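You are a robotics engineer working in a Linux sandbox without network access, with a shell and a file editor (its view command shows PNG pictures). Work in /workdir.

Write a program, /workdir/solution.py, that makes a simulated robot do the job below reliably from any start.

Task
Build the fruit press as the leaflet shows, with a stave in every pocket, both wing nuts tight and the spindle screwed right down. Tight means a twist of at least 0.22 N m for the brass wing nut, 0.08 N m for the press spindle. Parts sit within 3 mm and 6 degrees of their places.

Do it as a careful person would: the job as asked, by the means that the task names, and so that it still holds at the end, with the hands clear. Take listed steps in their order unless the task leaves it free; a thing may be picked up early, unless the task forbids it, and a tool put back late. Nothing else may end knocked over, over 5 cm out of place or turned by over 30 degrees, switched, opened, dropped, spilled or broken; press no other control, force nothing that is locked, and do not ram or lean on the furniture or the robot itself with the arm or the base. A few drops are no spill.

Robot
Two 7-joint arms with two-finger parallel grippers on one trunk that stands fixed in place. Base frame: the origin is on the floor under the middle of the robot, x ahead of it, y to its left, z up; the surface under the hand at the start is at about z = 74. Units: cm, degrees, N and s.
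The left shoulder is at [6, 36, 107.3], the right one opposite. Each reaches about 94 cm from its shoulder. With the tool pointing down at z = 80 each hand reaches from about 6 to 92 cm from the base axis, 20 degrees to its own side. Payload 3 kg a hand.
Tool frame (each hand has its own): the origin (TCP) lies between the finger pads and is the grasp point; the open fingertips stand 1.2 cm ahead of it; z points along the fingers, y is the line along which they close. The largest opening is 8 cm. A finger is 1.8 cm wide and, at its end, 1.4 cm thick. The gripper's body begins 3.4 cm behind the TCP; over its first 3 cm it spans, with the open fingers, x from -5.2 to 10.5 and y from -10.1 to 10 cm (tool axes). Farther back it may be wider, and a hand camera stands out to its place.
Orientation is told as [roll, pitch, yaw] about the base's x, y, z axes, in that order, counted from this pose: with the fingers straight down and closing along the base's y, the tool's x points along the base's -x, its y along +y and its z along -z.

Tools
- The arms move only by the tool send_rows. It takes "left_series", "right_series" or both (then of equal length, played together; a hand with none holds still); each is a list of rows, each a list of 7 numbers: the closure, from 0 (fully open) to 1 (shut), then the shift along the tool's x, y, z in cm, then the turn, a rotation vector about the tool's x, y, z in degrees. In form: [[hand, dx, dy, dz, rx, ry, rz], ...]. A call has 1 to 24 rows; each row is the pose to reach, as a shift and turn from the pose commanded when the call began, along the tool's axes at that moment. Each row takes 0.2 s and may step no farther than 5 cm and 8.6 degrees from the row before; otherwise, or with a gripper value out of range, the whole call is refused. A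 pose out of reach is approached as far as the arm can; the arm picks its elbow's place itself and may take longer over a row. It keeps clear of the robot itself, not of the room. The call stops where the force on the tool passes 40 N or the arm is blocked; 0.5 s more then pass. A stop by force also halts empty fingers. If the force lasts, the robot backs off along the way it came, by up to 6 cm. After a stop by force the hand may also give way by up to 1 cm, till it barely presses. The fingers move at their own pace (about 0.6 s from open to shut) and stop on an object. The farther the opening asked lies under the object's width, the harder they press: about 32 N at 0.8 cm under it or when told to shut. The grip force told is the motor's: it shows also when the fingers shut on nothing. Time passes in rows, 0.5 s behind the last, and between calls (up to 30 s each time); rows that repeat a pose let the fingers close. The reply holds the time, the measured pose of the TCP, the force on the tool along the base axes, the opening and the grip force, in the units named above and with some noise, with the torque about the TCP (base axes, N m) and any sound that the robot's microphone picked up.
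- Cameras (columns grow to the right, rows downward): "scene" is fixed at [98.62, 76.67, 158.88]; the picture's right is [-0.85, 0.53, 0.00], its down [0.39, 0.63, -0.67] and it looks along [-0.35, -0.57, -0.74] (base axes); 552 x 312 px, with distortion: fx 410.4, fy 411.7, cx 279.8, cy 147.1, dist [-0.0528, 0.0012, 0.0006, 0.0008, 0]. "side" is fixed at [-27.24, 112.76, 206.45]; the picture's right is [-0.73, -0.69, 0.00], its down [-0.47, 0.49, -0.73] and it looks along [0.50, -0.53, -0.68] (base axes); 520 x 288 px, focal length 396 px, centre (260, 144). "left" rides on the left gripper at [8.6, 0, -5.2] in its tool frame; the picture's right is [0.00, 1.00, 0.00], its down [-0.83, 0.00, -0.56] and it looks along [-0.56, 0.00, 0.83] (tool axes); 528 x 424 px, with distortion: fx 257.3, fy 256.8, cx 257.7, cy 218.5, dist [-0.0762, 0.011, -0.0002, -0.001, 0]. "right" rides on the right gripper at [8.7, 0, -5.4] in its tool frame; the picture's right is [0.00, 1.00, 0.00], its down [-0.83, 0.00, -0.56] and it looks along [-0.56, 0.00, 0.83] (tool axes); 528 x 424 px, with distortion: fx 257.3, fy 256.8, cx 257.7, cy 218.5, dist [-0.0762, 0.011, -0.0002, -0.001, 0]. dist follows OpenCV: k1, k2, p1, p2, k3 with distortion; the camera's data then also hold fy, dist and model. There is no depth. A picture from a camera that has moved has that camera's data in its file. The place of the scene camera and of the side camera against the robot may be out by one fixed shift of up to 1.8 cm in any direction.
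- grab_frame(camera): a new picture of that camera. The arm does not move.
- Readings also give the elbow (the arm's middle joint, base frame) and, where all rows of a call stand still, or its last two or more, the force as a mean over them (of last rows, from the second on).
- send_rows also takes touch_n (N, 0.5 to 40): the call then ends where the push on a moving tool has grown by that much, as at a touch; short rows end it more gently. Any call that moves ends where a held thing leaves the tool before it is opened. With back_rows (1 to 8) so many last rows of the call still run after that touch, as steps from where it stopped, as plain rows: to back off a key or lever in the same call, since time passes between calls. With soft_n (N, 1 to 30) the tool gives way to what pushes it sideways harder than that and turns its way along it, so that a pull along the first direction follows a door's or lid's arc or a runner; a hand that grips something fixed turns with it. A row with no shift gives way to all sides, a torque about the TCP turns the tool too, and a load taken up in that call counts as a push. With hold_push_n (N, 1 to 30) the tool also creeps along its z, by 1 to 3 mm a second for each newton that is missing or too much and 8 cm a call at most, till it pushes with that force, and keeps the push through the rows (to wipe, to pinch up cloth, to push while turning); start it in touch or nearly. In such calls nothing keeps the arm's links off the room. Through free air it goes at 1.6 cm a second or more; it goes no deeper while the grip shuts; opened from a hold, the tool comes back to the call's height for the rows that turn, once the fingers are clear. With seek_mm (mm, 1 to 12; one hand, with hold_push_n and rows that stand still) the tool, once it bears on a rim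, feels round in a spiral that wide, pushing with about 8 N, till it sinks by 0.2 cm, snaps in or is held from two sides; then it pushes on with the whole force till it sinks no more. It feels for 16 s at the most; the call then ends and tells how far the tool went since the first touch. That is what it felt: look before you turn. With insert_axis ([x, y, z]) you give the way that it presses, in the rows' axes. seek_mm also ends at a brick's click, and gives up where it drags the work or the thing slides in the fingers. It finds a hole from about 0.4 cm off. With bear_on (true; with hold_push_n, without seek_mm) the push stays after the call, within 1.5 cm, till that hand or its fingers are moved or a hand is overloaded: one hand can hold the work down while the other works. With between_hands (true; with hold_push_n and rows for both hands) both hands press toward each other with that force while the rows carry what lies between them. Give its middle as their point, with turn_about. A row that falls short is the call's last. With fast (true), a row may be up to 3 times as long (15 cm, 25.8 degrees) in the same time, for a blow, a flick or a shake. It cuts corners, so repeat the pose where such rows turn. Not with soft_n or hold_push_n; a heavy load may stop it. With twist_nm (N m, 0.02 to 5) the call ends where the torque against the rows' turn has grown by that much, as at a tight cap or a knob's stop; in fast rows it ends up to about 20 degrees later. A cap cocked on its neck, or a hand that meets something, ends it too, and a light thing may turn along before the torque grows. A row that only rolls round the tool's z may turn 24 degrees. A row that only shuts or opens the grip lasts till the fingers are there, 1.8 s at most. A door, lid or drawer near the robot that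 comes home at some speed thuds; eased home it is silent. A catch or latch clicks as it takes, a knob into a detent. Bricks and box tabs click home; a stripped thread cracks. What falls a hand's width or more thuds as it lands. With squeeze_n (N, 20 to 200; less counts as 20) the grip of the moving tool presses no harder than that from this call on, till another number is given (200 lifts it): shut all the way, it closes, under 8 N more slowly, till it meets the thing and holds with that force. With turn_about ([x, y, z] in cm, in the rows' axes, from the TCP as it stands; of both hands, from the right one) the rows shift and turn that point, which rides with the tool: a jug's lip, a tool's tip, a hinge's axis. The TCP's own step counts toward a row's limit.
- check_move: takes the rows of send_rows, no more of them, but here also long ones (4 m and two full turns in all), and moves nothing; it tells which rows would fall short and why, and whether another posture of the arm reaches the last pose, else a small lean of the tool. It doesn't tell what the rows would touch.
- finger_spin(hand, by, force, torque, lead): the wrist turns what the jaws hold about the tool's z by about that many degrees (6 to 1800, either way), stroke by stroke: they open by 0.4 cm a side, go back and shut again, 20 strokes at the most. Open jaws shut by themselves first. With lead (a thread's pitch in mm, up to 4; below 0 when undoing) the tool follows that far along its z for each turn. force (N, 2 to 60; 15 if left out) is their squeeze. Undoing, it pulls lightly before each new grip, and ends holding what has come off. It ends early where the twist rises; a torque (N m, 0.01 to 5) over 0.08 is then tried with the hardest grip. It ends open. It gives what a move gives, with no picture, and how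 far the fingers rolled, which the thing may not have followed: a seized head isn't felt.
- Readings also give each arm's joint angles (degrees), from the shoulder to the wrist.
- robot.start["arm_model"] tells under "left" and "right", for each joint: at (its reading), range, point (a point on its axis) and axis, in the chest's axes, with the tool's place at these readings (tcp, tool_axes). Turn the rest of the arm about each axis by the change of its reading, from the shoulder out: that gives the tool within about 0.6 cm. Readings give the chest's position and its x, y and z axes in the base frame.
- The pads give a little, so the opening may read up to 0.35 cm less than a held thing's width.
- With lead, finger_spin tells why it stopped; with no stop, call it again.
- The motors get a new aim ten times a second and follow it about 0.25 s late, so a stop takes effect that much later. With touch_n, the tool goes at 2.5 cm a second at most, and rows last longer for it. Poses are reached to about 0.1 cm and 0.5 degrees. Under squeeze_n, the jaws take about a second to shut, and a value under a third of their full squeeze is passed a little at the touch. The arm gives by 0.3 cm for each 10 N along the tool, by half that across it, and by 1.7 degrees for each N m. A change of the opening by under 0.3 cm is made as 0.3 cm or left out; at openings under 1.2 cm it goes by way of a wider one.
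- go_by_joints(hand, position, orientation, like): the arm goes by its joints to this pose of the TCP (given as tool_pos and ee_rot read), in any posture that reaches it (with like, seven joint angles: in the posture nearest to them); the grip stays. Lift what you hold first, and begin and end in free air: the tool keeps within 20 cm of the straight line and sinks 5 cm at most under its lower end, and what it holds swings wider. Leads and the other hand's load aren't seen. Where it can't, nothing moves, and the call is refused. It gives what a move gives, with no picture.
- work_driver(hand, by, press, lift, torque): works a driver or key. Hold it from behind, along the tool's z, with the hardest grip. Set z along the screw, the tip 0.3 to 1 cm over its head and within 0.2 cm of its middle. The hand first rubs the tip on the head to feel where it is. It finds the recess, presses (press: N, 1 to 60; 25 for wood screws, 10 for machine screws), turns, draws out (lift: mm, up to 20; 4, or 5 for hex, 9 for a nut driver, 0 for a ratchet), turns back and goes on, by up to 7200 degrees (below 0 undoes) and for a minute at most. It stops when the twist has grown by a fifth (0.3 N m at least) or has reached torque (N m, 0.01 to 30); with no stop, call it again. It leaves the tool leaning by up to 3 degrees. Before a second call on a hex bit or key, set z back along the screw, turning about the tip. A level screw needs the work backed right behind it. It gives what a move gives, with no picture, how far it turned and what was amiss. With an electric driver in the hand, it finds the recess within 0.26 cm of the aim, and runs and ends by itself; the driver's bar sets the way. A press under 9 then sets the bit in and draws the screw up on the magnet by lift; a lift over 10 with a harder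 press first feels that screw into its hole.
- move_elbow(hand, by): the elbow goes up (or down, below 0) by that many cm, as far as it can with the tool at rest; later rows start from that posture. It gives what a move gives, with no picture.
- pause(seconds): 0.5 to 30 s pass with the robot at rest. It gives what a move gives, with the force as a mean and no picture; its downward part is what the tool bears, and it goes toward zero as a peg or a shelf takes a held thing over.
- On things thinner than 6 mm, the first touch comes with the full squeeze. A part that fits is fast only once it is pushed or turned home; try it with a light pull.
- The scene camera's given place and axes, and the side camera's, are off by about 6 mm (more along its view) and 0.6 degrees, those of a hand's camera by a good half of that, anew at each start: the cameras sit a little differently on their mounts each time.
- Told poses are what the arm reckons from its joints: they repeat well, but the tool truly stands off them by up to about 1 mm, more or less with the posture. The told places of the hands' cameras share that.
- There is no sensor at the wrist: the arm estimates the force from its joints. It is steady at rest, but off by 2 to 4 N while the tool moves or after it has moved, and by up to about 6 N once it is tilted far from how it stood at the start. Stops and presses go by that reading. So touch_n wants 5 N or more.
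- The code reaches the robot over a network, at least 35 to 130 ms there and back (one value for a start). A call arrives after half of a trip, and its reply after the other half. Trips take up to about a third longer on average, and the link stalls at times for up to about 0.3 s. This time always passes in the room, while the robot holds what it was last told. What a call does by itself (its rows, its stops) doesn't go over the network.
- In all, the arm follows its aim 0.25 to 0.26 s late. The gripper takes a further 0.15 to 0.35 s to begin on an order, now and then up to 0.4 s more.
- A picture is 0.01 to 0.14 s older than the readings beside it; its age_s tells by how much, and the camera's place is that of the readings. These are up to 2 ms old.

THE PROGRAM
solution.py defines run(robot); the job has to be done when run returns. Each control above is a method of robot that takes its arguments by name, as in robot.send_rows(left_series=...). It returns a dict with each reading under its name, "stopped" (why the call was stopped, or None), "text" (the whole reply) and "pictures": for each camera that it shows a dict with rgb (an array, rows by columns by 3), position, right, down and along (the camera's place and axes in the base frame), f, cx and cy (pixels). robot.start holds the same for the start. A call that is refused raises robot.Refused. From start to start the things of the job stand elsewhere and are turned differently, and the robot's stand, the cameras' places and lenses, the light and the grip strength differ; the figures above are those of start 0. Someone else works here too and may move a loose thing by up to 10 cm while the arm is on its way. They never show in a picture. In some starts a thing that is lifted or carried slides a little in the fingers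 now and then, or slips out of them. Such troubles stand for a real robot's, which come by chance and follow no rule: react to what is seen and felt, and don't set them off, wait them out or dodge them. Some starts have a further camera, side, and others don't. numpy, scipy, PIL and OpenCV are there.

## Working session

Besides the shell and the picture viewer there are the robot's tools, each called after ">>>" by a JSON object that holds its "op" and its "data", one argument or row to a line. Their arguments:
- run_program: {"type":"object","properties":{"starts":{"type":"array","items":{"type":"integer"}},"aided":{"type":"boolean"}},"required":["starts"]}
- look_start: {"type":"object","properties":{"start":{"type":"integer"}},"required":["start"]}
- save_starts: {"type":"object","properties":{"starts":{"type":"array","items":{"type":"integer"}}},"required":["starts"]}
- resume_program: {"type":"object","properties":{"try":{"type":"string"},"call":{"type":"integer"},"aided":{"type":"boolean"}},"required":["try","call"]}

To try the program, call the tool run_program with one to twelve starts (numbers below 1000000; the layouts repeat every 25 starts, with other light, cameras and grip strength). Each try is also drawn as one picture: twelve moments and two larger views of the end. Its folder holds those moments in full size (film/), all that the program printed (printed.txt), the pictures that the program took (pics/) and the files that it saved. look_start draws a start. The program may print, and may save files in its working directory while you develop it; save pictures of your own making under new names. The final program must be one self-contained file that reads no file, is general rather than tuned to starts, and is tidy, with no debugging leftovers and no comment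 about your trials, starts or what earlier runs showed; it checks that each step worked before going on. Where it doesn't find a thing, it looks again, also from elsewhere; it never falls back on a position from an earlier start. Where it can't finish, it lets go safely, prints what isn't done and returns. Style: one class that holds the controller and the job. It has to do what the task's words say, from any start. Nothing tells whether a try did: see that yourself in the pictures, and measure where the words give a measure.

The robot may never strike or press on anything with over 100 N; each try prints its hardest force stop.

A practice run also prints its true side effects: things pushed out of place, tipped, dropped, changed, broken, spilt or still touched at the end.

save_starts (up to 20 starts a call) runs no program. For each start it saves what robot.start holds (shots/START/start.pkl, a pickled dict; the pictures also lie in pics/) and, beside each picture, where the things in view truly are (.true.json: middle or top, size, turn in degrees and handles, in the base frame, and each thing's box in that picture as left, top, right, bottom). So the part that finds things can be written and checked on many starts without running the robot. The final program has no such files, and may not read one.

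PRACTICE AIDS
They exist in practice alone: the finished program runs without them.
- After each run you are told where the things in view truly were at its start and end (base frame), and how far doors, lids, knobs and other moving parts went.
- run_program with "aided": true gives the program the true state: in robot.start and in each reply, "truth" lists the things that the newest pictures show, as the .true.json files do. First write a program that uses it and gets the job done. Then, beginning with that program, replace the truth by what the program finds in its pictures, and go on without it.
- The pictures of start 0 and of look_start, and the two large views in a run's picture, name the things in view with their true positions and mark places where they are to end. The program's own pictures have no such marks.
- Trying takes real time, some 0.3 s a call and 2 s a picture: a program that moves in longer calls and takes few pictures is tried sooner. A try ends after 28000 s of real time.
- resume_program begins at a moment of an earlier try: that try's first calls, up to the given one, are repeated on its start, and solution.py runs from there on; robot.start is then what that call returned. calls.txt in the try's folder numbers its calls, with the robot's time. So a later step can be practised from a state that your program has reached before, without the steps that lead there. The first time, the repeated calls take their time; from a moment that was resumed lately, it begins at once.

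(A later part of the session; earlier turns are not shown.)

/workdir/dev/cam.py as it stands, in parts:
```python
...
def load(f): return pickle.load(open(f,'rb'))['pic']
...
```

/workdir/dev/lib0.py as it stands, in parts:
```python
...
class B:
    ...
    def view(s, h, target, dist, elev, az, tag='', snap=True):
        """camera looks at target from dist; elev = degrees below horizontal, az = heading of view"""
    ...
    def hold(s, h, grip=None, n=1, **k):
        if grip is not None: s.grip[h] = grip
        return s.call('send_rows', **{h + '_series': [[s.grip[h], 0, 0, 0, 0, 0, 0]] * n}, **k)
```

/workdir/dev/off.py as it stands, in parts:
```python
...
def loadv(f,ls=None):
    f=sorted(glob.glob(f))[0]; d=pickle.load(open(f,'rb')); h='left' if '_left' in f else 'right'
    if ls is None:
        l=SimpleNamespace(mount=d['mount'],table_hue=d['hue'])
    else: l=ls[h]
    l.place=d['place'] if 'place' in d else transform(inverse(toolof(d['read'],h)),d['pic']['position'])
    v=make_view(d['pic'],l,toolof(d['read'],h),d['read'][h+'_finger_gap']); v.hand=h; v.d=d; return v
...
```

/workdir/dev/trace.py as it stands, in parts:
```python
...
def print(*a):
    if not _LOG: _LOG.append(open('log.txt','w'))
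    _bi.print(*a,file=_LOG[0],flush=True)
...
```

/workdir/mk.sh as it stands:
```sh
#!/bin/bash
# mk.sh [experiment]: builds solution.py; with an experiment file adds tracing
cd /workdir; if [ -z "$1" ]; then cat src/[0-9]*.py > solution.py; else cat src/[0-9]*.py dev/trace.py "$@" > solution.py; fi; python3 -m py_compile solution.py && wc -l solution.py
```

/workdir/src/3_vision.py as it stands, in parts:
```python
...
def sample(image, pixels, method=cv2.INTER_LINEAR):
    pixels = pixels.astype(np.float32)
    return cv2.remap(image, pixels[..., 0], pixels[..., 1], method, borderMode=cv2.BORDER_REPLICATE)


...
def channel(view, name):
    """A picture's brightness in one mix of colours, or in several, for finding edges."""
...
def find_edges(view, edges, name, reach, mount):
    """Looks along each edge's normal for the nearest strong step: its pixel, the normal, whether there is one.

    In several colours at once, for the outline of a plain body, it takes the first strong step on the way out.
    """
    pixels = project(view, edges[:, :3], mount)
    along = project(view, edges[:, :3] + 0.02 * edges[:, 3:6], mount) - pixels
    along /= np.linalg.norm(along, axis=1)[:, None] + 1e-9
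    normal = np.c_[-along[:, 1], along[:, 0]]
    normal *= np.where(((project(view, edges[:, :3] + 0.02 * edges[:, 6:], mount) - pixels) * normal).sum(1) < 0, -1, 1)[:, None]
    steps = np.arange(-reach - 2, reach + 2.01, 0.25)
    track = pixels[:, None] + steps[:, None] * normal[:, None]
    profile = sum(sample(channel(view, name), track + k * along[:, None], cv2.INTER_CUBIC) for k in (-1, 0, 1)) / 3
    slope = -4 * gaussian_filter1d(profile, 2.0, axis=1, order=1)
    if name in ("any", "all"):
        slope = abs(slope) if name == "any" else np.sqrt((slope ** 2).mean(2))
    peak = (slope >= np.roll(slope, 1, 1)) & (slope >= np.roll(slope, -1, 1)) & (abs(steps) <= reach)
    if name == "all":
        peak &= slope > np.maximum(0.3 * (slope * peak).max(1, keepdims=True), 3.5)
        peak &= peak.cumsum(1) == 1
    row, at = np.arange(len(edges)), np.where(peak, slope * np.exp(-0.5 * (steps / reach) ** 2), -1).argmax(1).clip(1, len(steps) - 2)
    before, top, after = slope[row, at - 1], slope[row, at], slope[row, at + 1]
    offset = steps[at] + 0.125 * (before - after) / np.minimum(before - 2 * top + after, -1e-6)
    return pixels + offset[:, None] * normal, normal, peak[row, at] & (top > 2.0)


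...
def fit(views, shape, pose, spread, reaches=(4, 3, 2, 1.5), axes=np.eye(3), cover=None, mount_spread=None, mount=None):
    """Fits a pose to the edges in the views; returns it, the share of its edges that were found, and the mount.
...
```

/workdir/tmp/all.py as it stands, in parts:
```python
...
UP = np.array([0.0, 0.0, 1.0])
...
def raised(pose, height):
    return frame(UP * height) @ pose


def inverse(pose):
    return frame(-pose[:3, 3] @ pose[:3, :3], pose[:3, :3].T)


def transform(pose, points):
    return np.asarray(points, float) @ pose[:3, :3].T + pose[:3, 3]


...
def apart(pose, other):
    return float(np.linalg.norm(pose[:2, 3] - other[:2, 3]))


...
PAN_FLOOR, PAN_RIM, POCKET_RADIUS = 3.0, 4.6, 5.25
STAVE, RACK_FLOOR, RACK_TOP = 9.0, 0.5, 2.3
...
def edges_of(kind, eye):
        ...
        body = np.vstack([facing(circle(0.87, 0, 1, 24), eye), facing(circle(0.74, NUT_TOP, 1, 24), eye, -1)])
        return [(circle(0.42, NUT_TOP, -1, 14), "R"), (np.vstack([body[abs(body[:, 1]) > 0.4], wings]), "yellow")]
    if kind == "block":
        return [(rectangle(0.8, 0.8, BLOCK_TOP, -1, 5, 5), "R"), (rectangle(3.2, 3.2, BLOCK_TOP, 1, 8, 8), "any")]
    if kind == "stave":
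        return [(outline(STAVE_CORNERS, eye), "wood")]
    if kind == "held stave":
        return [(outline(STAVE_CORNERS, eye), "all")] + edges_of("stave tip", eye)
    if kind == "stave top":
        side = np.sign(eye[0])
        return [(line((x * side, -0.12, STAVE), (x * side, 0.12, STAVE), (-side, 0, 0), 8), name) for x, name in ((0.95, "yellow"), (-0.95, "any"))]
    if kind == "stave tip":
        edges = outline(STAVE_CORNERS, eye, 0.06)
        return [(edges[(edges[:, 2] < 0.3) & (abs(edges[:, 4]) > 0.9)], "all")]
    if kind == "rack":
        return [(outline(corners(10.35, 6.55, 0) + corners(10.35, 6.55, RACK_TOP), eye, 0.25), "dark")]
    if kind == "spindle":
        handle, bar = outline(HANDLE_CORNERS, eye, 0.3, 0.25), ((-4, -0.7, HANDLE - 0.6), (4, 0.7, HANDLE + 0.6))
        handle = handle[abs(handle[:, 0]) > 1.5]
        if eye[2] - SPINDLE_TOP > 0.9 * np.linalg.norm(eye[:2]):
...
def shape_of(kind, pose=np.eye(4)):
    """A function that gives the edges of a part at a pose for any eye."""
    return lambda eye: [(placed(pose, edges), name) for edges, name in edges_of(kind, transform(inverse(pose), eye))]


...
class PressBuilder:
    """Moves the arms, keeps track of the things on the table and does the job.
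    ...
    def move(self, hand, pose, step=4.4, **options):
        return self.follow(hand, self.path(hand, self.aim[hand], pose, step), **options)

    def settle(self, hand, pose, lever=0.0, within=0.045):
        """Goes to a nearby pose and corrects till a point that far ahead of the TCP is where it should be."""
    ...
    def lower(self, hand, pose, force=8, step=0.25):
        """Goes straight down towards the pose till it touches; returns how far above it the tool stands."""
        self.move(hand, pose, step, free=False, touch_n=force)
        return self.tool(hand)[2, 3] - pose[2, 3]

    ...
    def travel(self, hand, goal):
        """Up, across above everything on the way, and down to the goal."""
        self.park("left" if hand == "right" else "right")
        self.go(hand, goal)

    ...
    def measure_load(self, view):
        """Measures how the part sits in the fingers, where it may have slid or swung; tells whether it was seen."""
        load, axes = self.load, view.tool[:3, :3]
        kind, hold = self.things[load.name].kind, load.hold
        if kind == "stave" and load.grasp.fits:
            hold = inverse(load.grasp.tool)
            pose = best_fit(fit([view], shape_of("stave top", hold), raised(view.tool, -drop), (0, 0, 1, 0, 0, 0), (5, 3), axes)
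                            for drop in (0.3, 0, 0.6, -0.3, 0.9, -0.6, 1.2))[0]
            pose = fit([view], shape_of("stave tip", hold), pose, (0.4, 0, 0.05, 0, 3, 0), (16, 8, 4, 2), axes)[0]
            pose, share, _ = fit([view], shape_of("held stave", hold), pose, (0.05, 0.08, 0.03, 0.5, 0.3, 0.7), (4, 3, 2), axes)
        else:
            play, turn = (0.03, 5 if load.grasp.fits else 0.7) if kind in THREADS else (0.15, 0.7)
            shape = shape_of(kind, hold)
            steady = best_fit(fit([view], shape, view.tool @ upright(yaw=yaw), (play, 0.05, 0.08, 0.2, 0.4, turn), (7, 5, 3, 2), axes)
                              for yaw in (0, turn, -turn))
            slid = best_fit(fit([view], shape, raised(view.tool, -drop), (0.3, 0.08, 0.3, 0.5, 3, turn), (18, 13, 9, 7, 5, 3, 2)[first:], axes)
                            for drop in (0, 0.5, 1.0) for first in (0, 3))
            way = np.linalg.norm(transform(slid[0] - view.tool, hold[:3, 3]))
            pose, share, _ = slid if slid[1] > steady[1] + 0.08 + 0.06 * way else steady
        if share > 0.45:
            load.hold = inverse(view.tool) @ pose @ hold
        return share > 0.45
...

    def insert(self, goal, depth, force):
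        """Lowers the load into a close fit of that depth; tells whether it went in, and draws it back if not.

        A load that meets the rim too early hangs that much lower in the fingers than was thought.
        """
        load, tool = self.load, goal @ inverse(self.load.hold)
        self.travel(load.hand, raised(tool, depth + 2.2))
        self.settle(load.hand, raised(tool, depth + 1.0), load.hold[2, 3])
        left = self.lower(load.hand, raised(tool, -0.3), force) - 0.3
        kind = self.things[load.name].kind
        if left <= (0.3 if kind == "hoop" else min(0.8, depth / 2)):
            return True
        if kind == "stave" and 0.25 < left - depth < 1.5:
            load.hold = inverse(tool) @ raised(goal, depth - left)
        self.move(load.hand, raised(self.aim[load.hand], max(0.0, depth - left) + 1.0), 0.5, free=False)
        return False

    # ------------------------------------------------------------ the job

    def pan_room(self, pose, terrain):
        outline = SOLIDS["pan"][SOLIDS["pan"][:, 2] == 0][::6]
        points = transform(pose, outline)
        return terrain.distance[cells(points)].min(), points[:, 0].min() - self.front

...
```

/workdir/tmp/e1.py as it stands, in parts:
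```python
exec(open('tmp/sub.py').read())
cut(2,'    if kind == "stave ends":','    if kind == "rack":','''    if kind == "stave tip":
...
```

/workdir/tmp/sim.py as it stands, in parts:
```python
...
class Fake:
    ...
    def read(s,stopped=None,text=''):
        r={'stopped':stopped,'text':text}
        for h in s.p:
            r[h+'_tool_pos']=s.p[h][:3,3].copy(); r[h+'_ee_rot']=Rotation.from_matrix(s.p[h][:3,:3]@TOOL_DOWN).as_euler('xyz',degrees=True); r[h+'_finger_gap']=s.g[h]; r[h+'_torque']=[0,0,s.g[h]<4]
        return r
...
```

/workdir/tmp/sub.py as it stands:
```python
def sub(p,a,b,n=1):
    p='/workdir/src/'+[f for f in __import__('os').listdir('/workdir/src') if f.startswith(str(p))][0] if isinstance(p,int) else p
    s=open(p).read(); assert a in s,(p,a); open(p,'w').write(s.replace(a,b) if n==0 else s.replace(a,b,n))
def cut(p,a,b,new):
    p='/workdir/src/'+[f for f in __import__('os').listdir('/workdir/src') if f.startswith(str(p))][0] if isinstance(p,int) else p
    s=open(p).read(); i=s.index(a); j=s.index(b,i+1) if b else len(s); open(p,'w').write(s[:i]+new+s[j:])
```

```bash
cd /workdir; ls runs/061_start134 | head -3; ls runs/061_start134 | grep -v "^v"; wc -l runs/061_start134/log.txt; cat dev/trace.py; grep -n "" runs/061_start134/log.txt | sed -n 1,8p | cut -c1-200
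```

```text
calls.txt
film.png
log.txt
calls.txt
film.png
log.txt
printed.txt
solution.py
state_survey.pkl
897 runs/061_start134/log.txt

# ======== dev only: tracing
import pickle as _pk, time as _time, traceback as _tb
np.set_printoptions(precision=2,suppress=True,linewidth=170)
def _x(p): return None if p is None else np.r_[p[:3,3],yaw_of(p),lean_of(p)].round(2)
_N=[0]; _C=[0]
import builtins as _bi
_LOG=[]
def print(*a):
    if not _LOG: _LOG.append(open('log.txt','w'))
    _bi.print(*a,file=_LOG[0],flush=True)
class _Rob:
    def __init__(s,r): s._r=r; s.start=r.start; s.Refused=r.Refused; s.pic=None; s.truth=None; s.drop=None; s.last=r.start
    def __getattr__(s,n):
        f=getattr(s._r,n)
        def g(**k):
            if n=='send_rows' and s.drop is not None:
                key=[x for x in k if x.endswith('_series')][0]; rows=k[key]
                if rows[0][0]==1 and any(abs(v)>1e-6 for v in rows[-1][1:4]):
                    if len(rows)>s.drop:
                        w=s.last[key.replace('series','finger_gap')]
                        k[key]=[[1-(w+.5)/8 if i>=s.drop-1 else 1]+r[1:] for i,r in enumerate(rows[:s.drop+2])]; s.drop=None
                        f(**k); o=f(**{key:[[1,0,0,0,0,0,0]]}); _C[0]+=2; print('   INJECTED DROP')
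                        o['stopped']='x'; o['text']='the held thing left the tool'; s.last=o; return o
                    s.drop-=len(rows)
            o=f(**k); _C[0]+=1; s.last=o
            if n=='grab_frame': s.pic=o['pictures'][k['camera']]; s.truth=o.get('truth')
            ex=[x for x in o['text'].split('\n') if not x.startswith(('left_','right_','clock','chest','left joints','right joints','stops so far'))]
            if n not in('grab_frame','check_move') and ex and not('touch_n' in k and len(ex)==1 and 'as much as was asked' in ex[0]): print('      !!',_C[0],n,[e[:260] for e in ex])
            return o
        return g
def _wrap(name,fmt):
    f=getattr(PressBuilder,name,None)
    if f is None: return
    def g(s,*a,**k):
        r=f(s,*a,**k); print(fmt(s,r,*a,**k)); return r
    setattr(PressBuilder,name,g)
_look=PressBuilder.look
def _lk(s,hand):
    v=_look(s,hand); _N[0]+=1
    _pk.dump({'pic':s.robot.pic,'read':{k:x for k,x in s.reading.items() if k!='pictures'},'truth':s.robot.truth,'mount':s.lens[hand].mount,'place':s.lens[hand].place,'hue':s.lens[hand].table_hue,'things':s.things,'load':s.load,'front':s.front},open(f'v{_N[0]:03d}_{hand}.pkl','wb'))
    return v
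PressBuilder.look=_lk
_fit=fit
def fit(*a,**k):
    r=_fit(*a,**k); print(f'     v{_N[0]} fit share {r[1]:.2f} moved',r[0][:3,3]-a[2][:3,3],rotvec(r[0]@inverse(a[2])),'' if r[2] is None else r[2]); return r
def _st(s,h): l=s.reading; return f"c{_C[0]} t{l['clock']} {h[0]} {_x(s.tool(h))} F{l.get(h+'_mean force',l[h+'_contact_force'])} M{l[h+'_torque']} gap {l[h+'_finger_gap']}"
_wrap('lower',lambda s,r,h,p,*a,**k:f"    lower left {r:.2f} err {s.tool(h)[:2,3]-p[:2,3]} {rotvec(s.tool(h)@inverse(p))} "+_st(s,h)+(' stop' if s.reading['stopped'] else ''))
_wrap('take',lambda s,r,n,p:f"  took {n} cost {p.cost:.1f} at {_x(s.things[n].pose)} "+_st(s,p.hand))
_wrap('measure_load',lambda s,r,v:f"    hold {s.load.hold[:3,3]} {rotvec(s.load.hold@frame(axes=TOOL_DOWN))}")
_wrap('fit_pan',lambda s,r,*a:f"    pan {r} {_x(s.things['pan'].pose)}")
def _save(b,tag): _pk.dump({k:v for k,v in b.__dict__.items() if k not in('robot','reading')},open(f'state_{tag}.pkl','wb')); print('== STATE',tag,'after call',_C[0])
def _truth(b,w=''):
    for t in b.robot.grab_frame(camera='scene').get('truth') or []:
        if w in t['name']: print('   T',t['name'],t['centre'],t['yaw'],t['tilt'],t['foot_top_z'])
def _load(robot,path):
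    b=PressBuilder.__new__(PressBuilder); b.robot=_Rob(robot); b.reading=robot.start; b.__dict__.update(_pk.load(open(path,'rb')))
    for t in b.things.values():
        t.misses=getattr(t,'misses',0)
    return b
_wrap('roll',lambda s,r,h,a,*x,**k:f"    roll {a:.0f} -> {wrist_of(h,s.tool(h))[1]:.0f} "+_st(s,h)+(' STOP' if r else ''))
_att=PressBuilder.attempt
def _attempt(s,step,*a):
    print('=====',step.__name__,a,'c',_C[0],'t',s.reading['clock'],'v',_N[0])
    r=_att(s,step,*a); _save(s,step.__name__+''.join(a).replace(' ','')); return r
PressBuilder.attempt=_attempt
def _end():
    _LOG[0].flush()
    L=open('log.txt').read().split('\n')
    for l in L:
        if l.startswith(('Trouble','Not done','The press','Traceback')): _bi.print(l[:150])
_tw=PressBuilder.try_twist
def _twist(s,h):
    g=s.grip; R=[]
    def gg(hh,o): R.extend([s.reading[h+'_torque'][2],s.tool(h)]); return g(hh,o)
    s.grip=gg; r=_tw(s,h); del s.grip
    print(f"    twist {r:.2f} drop {R[0]-s.reading[h+'_torque'][2]:.2f} spring {rotvec(inverse(R[1])@s.tool(h))[2]/1.7:.2f}"); return r
PressBuilder.try_twist=_twist
_wrap('shown_at',lambda s,r,n,h,v:f"    shown_at {n} {r[1]:.2f} colour {colour_share(v,s.things[n].kind,r[0],s.cover(h,n)):.2f}")
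_wrap('plan_drag',lambda s,r,n:f"  DRAG {n} at {_x(s.things[n].pose)} "+(f"{r[0]} {_x(r[1])} {r[2]}" if r else 'NONE'))
_gr=PressBuilder.grip
def _grip(s,h,o):
    r=_gr(s,h,o)
    if o==0: print(f"    grip {r}")
    return r
PressBuilder.grip=_grip
1:===== survey () c 0 t 0.0 v 0
2:     v4 fit share 0.86 moved [ 0.11 -0.34  0.  ] [ 0.    0.   -1.46] 
3:     v4 fit share 0.86 moved [ 0.11 -0.34  0.  ] [ 0.    0.   -1.46] 
4:     v4 fit share 0.87 moved [-0.38  0.16  0.  ] [0.   0.   2.52] 
5:     v7 fit share 1.00 moved [ 0.08 -0.06  0.  ] [0.   0.   5.93] 
6:     v7 fit share 1.00 moved [ 0.08 -0.06  0.  ] [0.   0.   5.92] 
7:     v7 fit share 1.00 moved [ 0.08 -0.06  0.  ] [0.   0.   5.92] 
8:     v8 fit share 1.00 moved [-0.18 -0.21  0.  ] [0.   0.   6.65] 
```

```bash
cd /workdir; a=$(grep -n "v61 fit" runs/061_start134/log.txt | head -1 | cut -d: -f1); sed -n "$a,+150p" runs/061_start134/log.txt | grep -E "lower|hold|!!|Trouble" | cut -c1-190 | head -36
```

```text
    hold [-0.45  0.    8.74] [   3.31    0.16 -179.59]
    lower left 1.81 err [ 0.02 -0.09] [ 0.09 -0.04 -0.04] c323 t518.1 l [ 60.83  -4.51  87.26 -17.71   2.11] F[-0.6, -1.3, 0.1] M[0.07, -0.03, 0.12] gap 0.83 stop
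    hold [-1.19 -0.09  8.67] [   7.7     1.34 -179.26]
      !! 328 send_rows ['stopped in row 8 (left hand): the force on the tool passed its limit at 44 N (the readings are from after the stop); the commanded pose is now the measured one']
Trouble: the left hand was stopped on its way: stopped in row 8 (left hand): the force on the tool passed its limit at 44 N (the readings are from after the stop); the commanded pose is now 
    hold [-1.06 -0.08  8.7 ] [   7.56    0.9  -179.29]
    lower left 1.44 err [-0.03 -0.02] [ 0.14 -0.23 -0.15] c335 t539.5 l [  61.21   -4.62   86.89 -197.73    5.02] F[0.8, -2.7, 0.5] M[0.24, 0.12, 0.12] gap 0.85 stop
    hold [-1.06 -0.08  8.7 ] [   7.56    0.9  -179.29]
Trouble: the stave 10 is not seen in the fingers.
    hold [-1.07  0.04  8.74] [   8.02   -0.29 -179.27]
    lower left 1.37 err [-0.09  0.03] [-0.01 -0.18 -0.01] c348 t555.4 l [  61.14   -4.56   86.87 -197.48    5.3 ] F[-0.7, -0.8, 0.7] M[0.03, -0.13, 0.05] gap 0.84 stop
    hold [-1.12  0.02  8.73] [   8.52   -0.41 -178.98]
    lower left 1.37 err [-0.06 -0.02] [-0.01  0.05  0.18] c355 t566.1 l [  61.15   -4.63   86.86 -197.08    5.4 ] F[-1.5, -0.1, -0.4] M[-0.06, -0.06, -0.01] gap 0.84 stop
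    hold [-1.16  0.04  8.73] [   9.02   -0.66 -178.98]
    lower left 1.40 err [-0.01 -0.01] [-0.03 -0.12 -0.29] c365 t579.1 l [  61.32   -4.66   86.9  -197.56    5.91] F[-1.1, -1.5, -0.1] M[0.15, -0.09, 0.02] gap 0.84 stop
    hold [-1.19  0.04  8.75] [   9.58   -0.51 -179.01]
    lower left 1.32 err [-0.01  0.01] [-0.1  -0.04 -0.14] c372 t589.8 l [  61.06   -4.55   86.84 -197.48    6.2 ] F[-1.0, -0.4, 0.5] M[-0.05, 0.02, 0.04] gap 0.84 stop
    hold [-1.23  0.08  8.75] [  10.07   -1.49 -179.29]
    lower left 1.36 err [-0.02 -0.06] [ 0.3  -0.27  0.06] c379 t600.4 l [  61.16   -4.62   86.9  -197.55    6.73] F[-1.5, -0.9, 0.0] M[0.12, -0.12, 0.02] gap 0.83 stop
    hold [-1.37  0.08  8.75] [-10.87   1.56 178.37]
    lower left 1.36 err [ 0.05 -0.  ] [0.06 0.15 0.21] c387 t612.0 l [  61.21   -4.81   86.91 -199.07    6.89] F[-0.2, -2.4, 0.3] M[0.07, 0.11, 0.12] gap 0.83 stop
    hold [-1.16  0.02  8.79] [ -9.86   0.02 176.72]
    lower left 1.35 err [-0.02 -0.07] [ 0.07 -0.15 -0.07] c397 t625.2 l [  61.25   -4.55   86.91 -201.17    6.51] F[-1.2, -1.1, 1.4] M[0.08, 0.1, 0.07] gap 0.83 stop
    hold [-1.21 -0.    8.76] [ -9.82  -0.56 175.82]
    lower left 1.33 err [-0.    0.04] [ 0.17  0.04 -0.01] c404 t635.8 l [  61.02   -4.62   86.87 -202.      6.3 ] F[0.0, -1.5, 0.8] M[0.16, 0.12, -0.07] gap 0.83 stop
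    hold [-1.2  -0.04  8.78] [ -9.8   -1.32 175.26]
    lower left 1.35 err [0.03 0.03] [ 0.22 -0.28  0.13] c414 t649.0 l [  61.27   -4.67   86.91 -202.43    6.61] F[-1.4, -2.1, 1.7] M[0.31, 0.06, 0.13] gap 0.83 stop
    hold [-1.33 -0.03  8.78] [-10.5   -1.18 174.99]
    lower left 1.29 err [ 0.03 -0.03] [-0.21  0.29  0.32] c424 t662.2 l [  61.15   -4.46   86.86 -202.49    6.75] F[-0.8, -1.0, 1.8] M[0.13, -0.08, 0.06] gap 0.83 stop
    hold [-1.44 -0.02  8.76] [-11.    -0.9  175.19]
    lower left 1.37 err [0.01 0.03] [ 0.01 -0.01  0.04] c431 t672.7 l [  61.49   -4.66   86.94 -202.54    7.21] F[-1.4, 0.5, 0.3] M[-0.02, 0.04, 0.12] gap 0.83 stop
    hold [-1.36 -0.03  8.74] [-10.35  -1.04 175.06]
    lower left 1.34 err [-0.    0.01] [0.17 0.13 0.1 ] c438 t683.7 l [  61.03   -4.52   86.88 -202.63    6.61] F[-1.0, -2.3, 0.8] M[0.42, 0.01, 0.05] gap 0.83 stop
    hold [-1.39 -0.04  8.73] [-10.44  -1.24 174.98]
    lower left 1.35 err [-0.02 -0.04] [0.09 0.13 0.16] c445 t694.2 l [  61.33   -4.42   86.88 -202.66    6.72] F[0.0, -0.8, 0.4] M[0.09, 0.09, -0.02] gap 0.83 stop
    hold [-1.36 -0.02  8.75] [-10.31  -1.24 174.8 ]
```

```bash
cd /workdir; cat > tmp/e.py <<'E'
exec(open('tmp/sub.py').read())
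cut(2,'    if kind == "stave top":','    if kind == "stave tip":','')
cut(6,'            hold = inverse(load.grasp.tool)\n','            pose, share, _ = fit([view], shape_of("held stave"','''            hold = inverse(load.grasp.tool)
            hold[2, 3] = load.hold[2, 3]
            pose = fit([view], shape_of("stave tip", hold), view.tool, (0.4, 0, 0.05, 0, 3, 0), (16, 8, 4, 2), axes)[0]
''')
E
python3 tmp/e.py; sed -n '/def measure_load/,/else:/p' src/6_*.py
cat > tmp/q8.py <<'E'
exec(open('/workdir/dev/off.py').read())
H=pickle.load(open('tmp/held.pkl','rb')); med=np.median([h[1] for h in H],0)
S=[h for k,h in enumerate(H) if np.linalg.norm((h[1]-med)[[0,2]])>0.22 or k%2==0 or 'start134' in h[0]]
b=PressBuilder.__new__(PressBuilder); E=[]
for f,loc,_ in S:
    v=loadv(f); b.load=v.d['load']; b.things=v.d['things']; b.load.hold[2,3]=loc[2]+4.5; ok=b.measure_load(v); c=transform(b.load.hold,UP*4.5); e=c-loc; E.append(e)
    if not ok or abs(e[0])>0.2 or abs(e[1])>0.2: print(f[5:],ok,loc.round(2),c.round(2),transform(b.load.hold,UP*0).round(2))
E=np.array(E); print(len(E),E.mean(0),E.std(0))
E
python3 tmp/q8.py | tail -30
cp src/3_vision.py tmp/3_keep.py
cat > tmp/e.py <<'E'
exec(open('tmp/sub.py').read())
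sub(3,'''    profile = sum(sample(channel(view, name), track + k * along[:, None], cv2.INTER_CUBIC) for k in (-1, 0, 1)) / 3
''','''    width = 3 if name == "all" else 1
    profile = np.mean([sample(channel(view, name), track + k * along[:, None], cv2.INTER_CUBIC) for k in range(-width, width + 1)], 0)
''')
E
python3 tmp/e.py;  python3 tmp/q8.py | tail -30
```

```text
    def measure_load(self, view):
        """Measures how the part sits in the fingers, where it may have slid or swung; tells whether it was seen."""
        load, axes = self.load, view.tool[:3, :3]
        kind, hold = self.things[load.name].kind, load.hold
        if kind == "stave" and load.grasp.fits:
            hold = inverse(load.grasp.tool)
            hold[2, 3] = load.hold[2, 3]
            pose = fit([view], shape_of("stave tip", hold), view.tool, (0.4, 0, 0.05, 0, 3, 0), (16, 8, 4, 2), axes)[0]
            pose, share, _ = fit([view], shape_of("held stave", hold), pose, (0.05, 0.08, 0.03, 0.5, 0.3, 0.7), (4, 3, 2), axes)
        else:
048_start71/v055_left.pkl True [ 0.02 -0.05  4.35] [-0.22  0.    4.41] [-0.35 -0.01  8.91]
061_start127/v045_left.pkl True [-0.04 -0.04  4.61] [-0.25  0.    4.66] [-0.4   0.    9.16]
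061_start134/v061_left.pkl True [-0.02 -0.1   4.19] [-0.28  0.01  4.25] [-0.44  0.01  8.74]
061_start134/v063_left.pkl True [0.26 0.03 3.75] [0.46 0.02 3.82] [0.63 0.04 8.31]
061_start134/v064_left.pkl True [0.17 0.04 3.84] [0.4  0.04 3.9 ] [0.54 0.02 8.39]
061_start134/v065_left.pkl True [0.17 0.04 3.84] [0.4  0.04 3.89] [0.55 0.05 8.39]
061_start134/v073_left.pkl True [0.17 0.06 3.75] [0.37 0.01 3.71] [0.56 0.02 8.2 ]
061_start134/v076_left.pkl True [0.14 0.04 3.8 ] [0.35 0.02 3.81] [0.49 0.02 8.31]
710 [ 0.013  0.005 -0.013] [0.061 0.048 0.028]
061_start134/v063_left.pkl True [0.26 0.03 3.75] [0.49 0.02 3.8 ] [0.68 0.03 8.3 ]
061_start134/v064_left.pkl True [0.17 0.04 3.84] [0.41 0.05 3.85] [0.57 0.03 8.35]
061_start134/v065_left.pkl True [0.17 0.04 3.84] [0.41 0.04 3.89] [0.57 0.04 8.39]
061_start134/v073_left.pkl True [0.17 0.06 3.75] [0.37 0.02 3.69] [0.56 0.01 8.19]
061_start134/v076_left.pkl True [0.14 0.04 3.8 ] [0.35 0.01 3.81] [0.5  0.02 8.31]
710 [ 0.014  0.005 -0.014] [0.059 0.048 0.027]
```

```bash
cd /workdir; cat > tmp/e.py <<'E'
exec(open('tmp/sub.py').read())
cut(7,'    def insert(self, goal, depth, force):',None,'''    def insert(self, goal, depth, force):
        """Lowers the load into a close fit of that depth; tells whether it went in, and draws it back if not.

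        A stave first has to pass its neighbours. If it meets the rim too early or too late, it hangs that much lower or
        higher in the fingers than was thought.
        """
        load, tool = self.load, goal @ inverse(self.load.hold)
        kind = self.things[load.name].kind
        if kind == "stave" and load.grasp.fits and apart(goal, self.things["pan"].pose) < 2 * POCKET_RADIUS:
            self.travel(load.hand, raised(tool, STAVE + 1.5))
            if self.lower(load.hand, raised(tool, STAVE - 1), force, 0.5) > 0.3:
                self.move(load.hand, raised(tool, STAVE + 2))
                return False
        self.travel(load.hand, raised(tool, depth + 2.2))
        self.settle(load.hand, raised(tool, depth + 1.0), load.hold[2, 3])
        left = self.lower(load.hand, raised(tool, -0.3), force) - 0.3
        if left <= (0.3 if kind == "hoop" else min(0.8, depth / 2)):
            return True
        if kind == "stave" and 0.25 < abs(left - depth) < 1.5:
            load.hold = inverse(tool) @ raised(goal, depth - left)
        self.move(load.hand, raised(self.aim[load.hand], max(0.0, depth - left) + 1.0), 0.5, free=False)
        return False
''')
E
python3 tmp/e.py; tail -c 300 src/7_*.py; cat src/4_*.py | sed -n 1,150p
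```

```text
n(0.8, depth / 2)):
            return True
        if kind == "stave" and 0.25 < abs(left - depth) < 1.5:
            load.hold = inverse(tool) @ raised(goal, depth - left)
        self.move(load.hand, raised(self.aim[load.hand], max(0.0, depth - left) + 1.0), 0.5, free=False)
        return False

# ---------------------------------------------------------------- room for the hands

SHOULDERS = {"left": np.array([6.0, 36.0, 107.3]), "right": np.array([6.0, -36.0, 107.3])}
WRIST_MIDDLE, WRIST_RANGE = {"left": -45.0, "right": 45.0}, 152.0
WRIST_REACH, STROKE_START, STROKE_END, ARM_GIVE = 71.3, 140.0, -110.0, 1.7
ELBOW_UP = [-20, -27, 0, 150, 0, 55, -20]
MAP_CORNER, MAP_CELL, MAP_SHAPE = np.array([10.0, -95.0]), 0.2, (600, 950)
HAND = np.vstack([box_points((-2, -10.1, -5), (2, 10.1, -3.4), 0.55), box_points((-3.2, -10.1, -10), (3.2, 10.1, -5), 0.8),
                  box_points((-5.2, -3, -8), (-3.2, 3, -4.2), 0.7), box_points((3, -2.3, -9), (8.5, 2.3, -5), 0.7),
                  box_points((8.5, -2.3, -8), (10.6, 2.3, -4), 0.6), box_points((-4, -9.5, -16), (4, 9.5, -10), 0.8),
                  tube_points(4.8, 4.8, -26, -10, spacing=0.8)])

# The steps aside in which a hole is felt for, and the spots at which a part can be pressed on to drag it.
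SEARCH = ((0, 0), (0, 0), (1, 0), (-1, 0), (0, 1), (0, -1), (1, 1), (-1, -1), (1, -1), (-1, 1), (2, 0), (-2, 0), (0, 2), (0, -2))
PRESS_SPOTS = {"nut": [UP], "stave": [UP * z for z in (STAVE / 2, 1.2, STAVE - 1.2)], "beam": [(x, 0, 0) for x in (0, 8, -8)],
               "spindle": [UP * (HANDLE - 1), UP * 3, (3, 0, HANDLE), (-3, 0, HANDLE)],
               **{kind: [radius * heading(angle) for angle in range(0, 360, 45)] for kind, radius in (("drain", 3.3), ("plate", 3.5), ("hoop", 5.6))}}


def cells(points):
    index = np.rint((points[..., :2] - MAP_CORNER) / MAP_CELL).astype(int)
    return index[..., 0].clip(0, MAP_SHAPE[0] - 1), index[..., 1].clip(0, MAP_SHAPE[1] - 1)


def terrain_of(things):
    """Maps of the table: the things' heights with a slim and with a wide margin, and the distance to the nearest."""
    height = np.zeros(MAP_SHAPE, np.float32)
    for thing in things:
        points = transform(thing.pose, SOLIDS[thing.kind])
        np.maximum.at(height, cells(points), points[:, 2])
    slim, wide = (cv2.dilate(height, cv2.getStructuringElement(cv2.MORPH_ELLIPSE, (n, n))) for n in (3, 15))
    return SimpleNamespace(slim=np.maximum(slim, TABLE), wide=wide, costs={},
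                           distance=cv2.distanceTransform(np.uint8(slim == 0), cv2.DIST_L2, 5) * MAP_CELL)


def wrist_of(hand, tool):
    """Where the wrist stands for a tool pose, and how far its last joint is from the middle of its range."""
    along = tool[:3, 2]
    flange = tool[:3, 3] - 20.7 * along
    outward = flange - SHOULDERS[hand]
    outward = unit(outward - along * (outward @ along))
    roll = math.degrees(math.atan2(np.cross(outward, tool[:3, 0]) @ along, -outward @ tool[:3, 0]))
    return flange - 8.8 * outward, wrapped(roll - WRIST_MIDDLE[hand])


def slack(hand, tool):
    """How much farther the arm could stretch at a tool pose; below 0 where it can't take the pose."""
    wrist, roll = wrist_of(hand, tool)
    stretch = np.linalg.norm(wrist - SHOULDERS[hand])
    return WRIST_REACH - stretch if abs(roll) < WRIST_RANGE and stretch > 24 else -99.0


def within_reach(hand, tool):
    """The tool pose, drawn in towards the shoulder as far as the arm needs it to be."""
    stretch = wrist_of(hand, tool)[0] - SHOULDERS[hand]
    return frame(-stretch * (1, 1, 0) * max(0.0, 1 - WRIST_REACH / np.linalg.norm(stretch))) @ tool


@functools.cache
def hand_points(gap):
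    finger = np.vstack([box_points(low, high, 0.45) for low, high in finger_boxes(gap)])
    return np.vstack([finger, finger * (1, -1, 1), HAND])


def forearm_points(hand, tool):
    """Points on the underside of the wrist and forearm, which is less certain as the tool leans."""
    wrist = wrist_of(hand, tool)[0]
    forearm = unit(unit(SHOULDERS[hand] - wrist) + (0, SHOULDERS[hand][1] / 300, 0.36))
    along, across = (grid.reshape(-1, 1) for grid in np.meshgrid(np.arange(-4, 21.0), np.arange(-12, 13.0)))
    depth = 5.2 + np.linalg.norm(tool[:2, 2]) * abs(across) / 6 + np.minimum(along, 0) / 2
    return wrist + along * forearm + across * unit(np.cross(tool[:3, 2], forearm)) - depth * UP


def arm_points(hand, tool, gap):
    return np.vstack([transform(tool, hand_points(round(gap, 1))), forearm_points(hand, tool)])


def awkwardness(hand, tool, gap, terrain):
    """A cost for putting the hand there from above: high when stretched or close to things, infinite when it can't."""
    key = hand, gap, np.rint(100 * tool).astype(np.int32).tobytes()
    if key not in terrain.costs:
        terrain.costs[key] = effort(hand, tool, gap, terrain)
    return terrain.costs[key]


def effort(hand, tool, gap, terrain):
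    spare = slack(hand, tool)
    if spare < 0 or tool[2, 2] > -0.6:
        return math.inf
    points = arm_points(hand, tool, gap)
    at = cells(points)
    if (points[:, 2] - terrain.slim[at]).min() < 0.12:
        return math.inf
    near = (points[:, 2] - terrain.wide[at] < 0.6).sum()
    outward = tool[:3, 2] @ heading(bearing(tool[:3, 3] - SHOULDERS[hand])) if spare > 15 else 0.0
    across = -tool[1, 3] * np.sign(SHOULDERS[hand][1])
    return (0.25 * max(0.0, 4 - spare) + 0.4 * math.log1p(near) + 0.5 * (wrist_of(hand, tool)[1] / WRIST_RANGE) ** 2
            + 4 * max(0.0, outward - 0.45) + max(0.0, across - 5) / 8)


def fitting_grasps(kind):
    """The holds that a part can be put into the press with."""
    return [grasp for grasp in grasps_of(kind) if grasp.fits]


@functools.cache
def grasps_of(kind):
    """The ways to hold a part: the tool's pose in its frame, the width held, the opening to come with, a cost, and whether the
    part can be put into the press with it. A threaded part is put in with the tool along its axis, for the wrist to turn it."""
    def leaning(position, yaws, pitches, width, opening, cost=0.0, fits=True, lying=np.eye(4)):
        return [SimpleNamespace(tool=inverse(lying) @ tool_at(position, yaw, pitch), width=width, opening=opening,
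                                cost=cost + abs(pitch) / 15, fits=fits) for yaw in yaws for pitch in pitches]
    around, both = range(0, 360, 15), (0, 180)
    if kind == "pan":
        return leaning((0, 0, PAN_RIM + 0.05), range(15, 360, 30), (0, 10, 20, 30, -10, -20), 3.2, 3.2)
    if kind == "drain":
        fingertips = [grasp for yaw in around for grasp in leaning(0.9 * heading(yaw) + 2.75 * UP, (yaw,), (14, 18, 22, 26), 3.56, 5.6, 3, False)]
        return leaning((0, 0, 2.1), around, (0, 12, 22, 30, 36, -12), 3.56, 5.6) + fingertips
    if kind == "plate":
        return leaning((0, 0, 4.9), around, (0, 12, 22, 32, 42, 48, -12), 2.4, 4.8)
    if kind == "hoop":
        lugs = [grasp for side in (1, -1) for yaw in both for pitch, x, z in ((0, 7.6, 1.5), (12, 7.7, 1.5), (22, 7.85, 1.6), (32, 8.0, 1.65), (-12, 7.7, 1.5))
                for grasp in leaning((side * x, 0, z), (yaw,), (pitch,), 2.0, 3.8, 0.0 if (side > 0) == (yaw == 0) else 1.5)]
        return lugs + [grasp for angle in around if abs(wrapped(angle, 180)) >= 30
                       for grasp in leaning(5.62 * heading(angle) + 1.64 * UP, (angle + 90, angle - 90), (0, 15, 30), 1.55, 3.6, 1.0, False)]
    if kind == "beam":
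        return leaning((0, 0, 1.7), both, (0, 12, 22, 32, 42, -12), 3.2, 5.4)
    if kind == "stave":
        grasps = leaning((0, 0, STAVE - 0.3), both, (0,), 0.9, 3.4)
        for lying, width in STAVE_LYING:
            for x, pitch in ((3.4, 40), (3.5, 55), (3.7, 70), (3.9, 88), (3, 20), (3, 0), (0, 0), (0, -12), (0, 25)):
                for higher in (0, 0.25):
                    height = 0.14 + higher + heading(pitch) @ (1.2, 0.9, 0)
                    grasps += leaning((x, 0, height), (0,), (pitch,), width, width + 1.5, 4 * higher - pitch / 15, False, lying)
        return grasps
    if kind == "nut":
        fallen = [grasp for yaw, pitch, y, z in ((-90, 46, -0.6, 1.63), (-90, 20, -0.2, 1.58), (-90, 0, -0.4, 1.35), (90, 0, -0.4, 1.35), (90, -26, -0.2, 1.62))
                  for lying in NUT_LYING for higher in (0, 0.3) for grasp in leaning((0, y, z + higher), (yaw,), (pitch,), 3.4, 4.8, 3 + 4 * higher, False, lying)]
        return (leaning((0, 0, NUT_GRIP), both, (0,), 1.7, 3.2) + leaning((0, 0, NUT_GRIP), (20, -20, 160, 200), (0,), 1.7, 3.4, 0.8)
                + leaning((0, 0, 2.1), (90, -90), (0,), 3.4, 4.8, 1.5) + leaning((0, 0, 2.1), (90, -90), (15, 30, -15), 3.4, 4.8, 1.5, False) + fallen)
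    if kind == "spindle":
        grasps = leaning((0, 0, SPINDLE_GRIP), both, (0,), 2.4, 4.6) + leaning((0, 1.65, 2.17), (-90,), (40,), 2.4, 4.4, -2, False, SPINDLE_LYING)
        for yaw, pitch, y in ((90, 0, 1.9), (90, 15, 2.1), (90, 30, 2.25), (-90, 0, 1.9), (-90, -12, 2.15)):
            for shift, width in ((0, 2.4), (1.5, 1.3)):
                grasps += leaning((0, y + shift, 1.63), (yaw,), (pitch,), width, width + 1.4, (1.7 + shift) / 2, False, SPINDLE_LYING)
        return grasps + [grasp for x in (2.7, -2.7) for grasp in leaning((x, 0, 1.62), both, (0,), 1.2, 2.6, 2.5, False, SPINDLE_LYING)]
    raise KeyError(kind)
```

```bash
cd /workdir; cat > tmp/e.py <<'E'
exec(open('tmp/sub.py').read())
cut(7,'        if kind == "stave" and load.grasp.fits and apart(goal','        self.settle(load.hand, raised(tool, depth + 1.0)','''        passing = kind == "stave" and load.grasp.fits
        self.travel(load.hand, raised(tool, STAVE + 1.5 if passing else depth + 2.2))
        if passing and self.lower(load.hand, raised(tool, STAVE - 1), force, 0.5) > 0.3:
            self.move(load.hand, raised(tool, STAVE + 2))
            return False
''')
E
python3 tmp/e.py; sed -n '/def insert/,$p' src/7_*.py; ./mk.sh; ls runs/*/state_prepare_pan.pkl | wc -l; cat tmp/dry.py; cat dev/x17.py dev/x4.py
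```

```text
    def insert(self, goal, depth, force):
        """Lowers the load into a close fit of that depth; tells whether it went in, and draws it back if not.

        A stave first has to pass its neighbours. If it meets the rim too early or too late, it hangs that much lower or
        higher in the fingers than was thought.
        """
        load, tool = self.load, goal @ inverse(self.load.hold)
        kind = self.things[load.name].kind
        passing = kind == "stave" and load.grasp.fits
        self.travel(load.hand, raised(tool, STAVE + 1.5 if passing else depth + 2.2))
        if passing and self.lower(load.hand, raised(tool, STAVE - 1), force, 0.5) > 0.3:
            self.move(load.hand, raised(tool, STAVE + 2))
            return False
        self.settle(load.hand, raised(tool, depth + 1.0), load.hold[2, 3])
        left = self.lower(load.hand, raised(tool, -0.3), force) - 0.3
        if left <= (0.3 if kind == "hoop" else min(0.8, depth / 2)):
            return True
        if kind == "stave" and 0.25 < abs(left - depth) < 1.5:
            load.hold = inverse(tool) @ raised(goal, depth - left)
        self.move(load.hand, raised(self.aim[load.hand], max(0.0, depth - left) + 1.0), 0.5, free=False)
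        return False
1911 solution.py
50
# dry run of the planning from the state after prepare_pan
exec(open('/workdir/dev/off.py').read())
def dry(f,seed):
    rng=np.random.default_rng(seed)
    b=PressBuilder.__new__(PressBuilder); b.__dict__.update(pickle.load(open(f,'rb'))); log=[]
    for t in b.things.values(): t.misses=0
    def take(name,plan):
        b.things[name].carrier=None; b.load=SimpleNamespace(name=name,hand=plan.hand,hold=inverse(plan.grasp.tool),grasp=plan.grasp)
    def set_down(goal):
        n=b.load.name; log.append(f'move {n} {b.things[n].pose[:2,3].round()}->{goal[:2,3].round()}'); b.things[n].pose=goal; b.load=None
    def drag(name):
        p=b.plan_drag(name); log.append(f'DRAG {name} {None if p is None else p[2].round()}')
        if p is None: raise RuntimeError('boxed')
        b.shift(name,frame(p[2])@b.things[name].pose)
    def stand(name,base,goals,depth,full):
        g=b.fetch(name,goals); b.load=None; b.note(name,b.things[name].kind,raised(g,depth-full),base); log.append('stand '+base)
    b.take,b.set_down,b.drag_clear,b.stand=take,set_down,drag,stand
    try:
        b.lay_out(); log.append('|')
        for name in SEATS:
            th=b.things[name]
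            if th.kind=='stave':
                b.note(name,'stave',b.seats(name)[0],'pan'); continue
            if seed and rng.random()<0.5 and not th.carrier and (name!='spindle' or lean_of(th.pose)>45):
                T=b.terrain(name)
                for _ in range(30):
                    p=th.pose.copy(); c=p[:3,3]*(1,1,0); q=frame(c+rng.uniform(3,10)*heading(rng.uniform(0,360)))@upright(yaw=rng.uniform(-90,90))@frame(-c)@p
                    P=transform(q,SOLIDS[th.kind])
                    if T.distance[cells(P)].min()>0.8 and P[:,0].min()>b.front and P[:,1].min()>b.sides[0] and P[:,1].max()<b.sides[1]:
                        th.pose=q; log.append(f'[{name} at {q[:2,3].round()}]'); break
            pickle.dump({k:v for k,v in b.__dict__.items() if not callable(v)},open(f'tmp/dry_{os.getpid()}.pkl','wb'))
            if name=='spindle' and lean_of(th.pose)>45: stand(name,'pan',b.spindle_seats('pan',SPINDLE_FOOT),SPINDLE_FOOT,THREAD_DEPTH)
            g=b.fetch(name,b.seats(name),fitting_grasps(th.kind)); b.load=None; b.note(name,th.kind,g,'pan')
    except RuntimeError as e:
        log.append('FAIL '+str(e)); os.rename(f'tmp/dry_{os.getpid()}.pkl',f'tmp/fail_{f.split("/")[1]}_{seed}.pkl')
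    return log

a,z=map(int,sys.argv[1:3])
for seed in range(a,z):
  for f in sys.argv[3:]:
    t=time.time(); l=dry(f,seed and seed*1000+int(f.split('start')[1].split('/')[0])); print(f.split('/')[1],seed,f'{time.time()-t:.0f}s','; '.join(l),flush=True)
def run(robot):
    try:
        b=PressBuilder(_Rob(robot)); b.build()
        print('=== RECHECK')
        for name in ("first nut","second nut","spindle"):
            th=b.things[name]
            if th.carrier!='pan': continue
            try:
                y0=yaw_of(th.pose)
                if th.kind=='nut': th.pose=th.pose@upright(yaw=32)
                views=b.close_views(th.pose[:3,3]+UP*(1 if th.kind=='nut' else 6),18,2); ok=b.measure(name,views)
                lag=wrapped(yaw_of(th.pose)-y0,180)
                back=31 if th.kind=='nut' else 0
                T=b.terrain(name); opts=[]
                for h in SHOULDERS:
                    for g in grasps_of(th.kind)[:2]:
                        t=th.pose@upright(yaw=back)@g.tool
                        opts.append((awkwardness(h,t,4.5,T)+5*(h=='left')+99*(abs(wrist_of(h,t)[1])>115),h,t))
                c,hand,tool=min(opts,key=lambda o:o[0])
                b.opening[hand]=4.5; b.travel(hand,raised(tool,3)); b.lower(hand,tool,10,0.5); R=[]
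                for amp in (2,4,6,8,10,13):
                    b.settle(hand,tool,within=0.08); gap=b.grip(hand,0); b.roll(hand,-amp,2); b.send(hand,[np.eye(4)]*2)
                    tq,w=b.reading[hand+'_torque'][2],b.tool(hand); b.grip(hand,4.5)
                    d=tq-b.reading[hand+'_torque'][2]; sp=rotvec(inverse(w)@b.tool(hand))[2]/ARM_GIVE
                    print('   BACK',name,amp,gap,round(d,2),round(sp,2)); R.append(f'{-d:.2f}')
                    if -d>(0.26 if th.kind=='nut' else 0.12): break
                b.move(hand,raised(b.aim[hand],5)); _bi.print('RECHECK',name,ok,f'lag {lag:.0f} z-home {th.pose[2,3]-TABLE-THREADS[th.kind].home:.2f} back',' '.join(R))
            except Exception as e: _bi.print('RECHECK',name,'failed',repr(e)); b.load=None
        b.withdraw()
    except Exception: print(_tb.format_exc())
    _end()
def run(robot):
    try: PressBuilder(_Rob(robot)).build()
    except Exception: print(_tb.format_exc())
    _end()
```

```bash
cd /workdir; python3 - <<'E'
import glob,re
seen={}
for f in sorted(glob.glob('runs/*/state_prepare_pan.pkl')):
    r=int(f[5:8]); s=int(re.search(r'start(\d+)',f).group(1))
    if r>=53: seen[s%25]=f
print(sorted(seen)); open('tmp/states.txt','w').write('\n'.join(seen[k] for k in sorted(seen))+'\n')
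E
(head -n 12 tmp/states.txt | xargs python3 tmp/dry.py 0 1 > tmp/d1.txt 2>&1 &  tail -n +13 tmp/states.txt | xargs python3 tmp/dry.py 0 1 > tmp/d2.txt 2>&1; wait); cat tmp/d1.txt tmp/d2.txt | cut -c1-200
```

```text
[]
```

```bash
cd /workdir; ls runs/*/state_prepare_pan.pkl | tr '\n' ' ' | sed 's/runs\///g; s/\/state_prepare_pan.pkl//g'; echo; ls runs/061_start130 runs/059_start120 | grep -v "^v"; df -h /workdir | tail -1; du -sh runs
```

```text
032_start0 034_start1 034_start10 034_start11 034_start12 034_start2 034_start3 034_start4 034_start5 034_start6 034_start7 034_start8 034_start9 036_start13 036_start14 036_start15 036_start16 036_start17 036_start18 036_start19 036_start20 036_start21 036_start22 036_start23 036_start24 037_start1 037_start10 037_start11 037_start12 037_start18 037_start2 037_start3 037_start4 037_start5 037_start6 037_start7 037_start9 042_start25 042_start26 042_start27 042_start28 042_start29 042_start30 042_start31 042_start32 042_start33 042_start34 042_start35 042_start36 045_start56 
runs/059_start120:
calls.txt
film.png
log.txt
printed.txt
solution.py

runs/061_start130:
calls.txt
film.png
log.txt
printed.txt
solution.py
state_survey.pkl
/dev/vda        252G   17G   65G  21% /
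16G	runs
```

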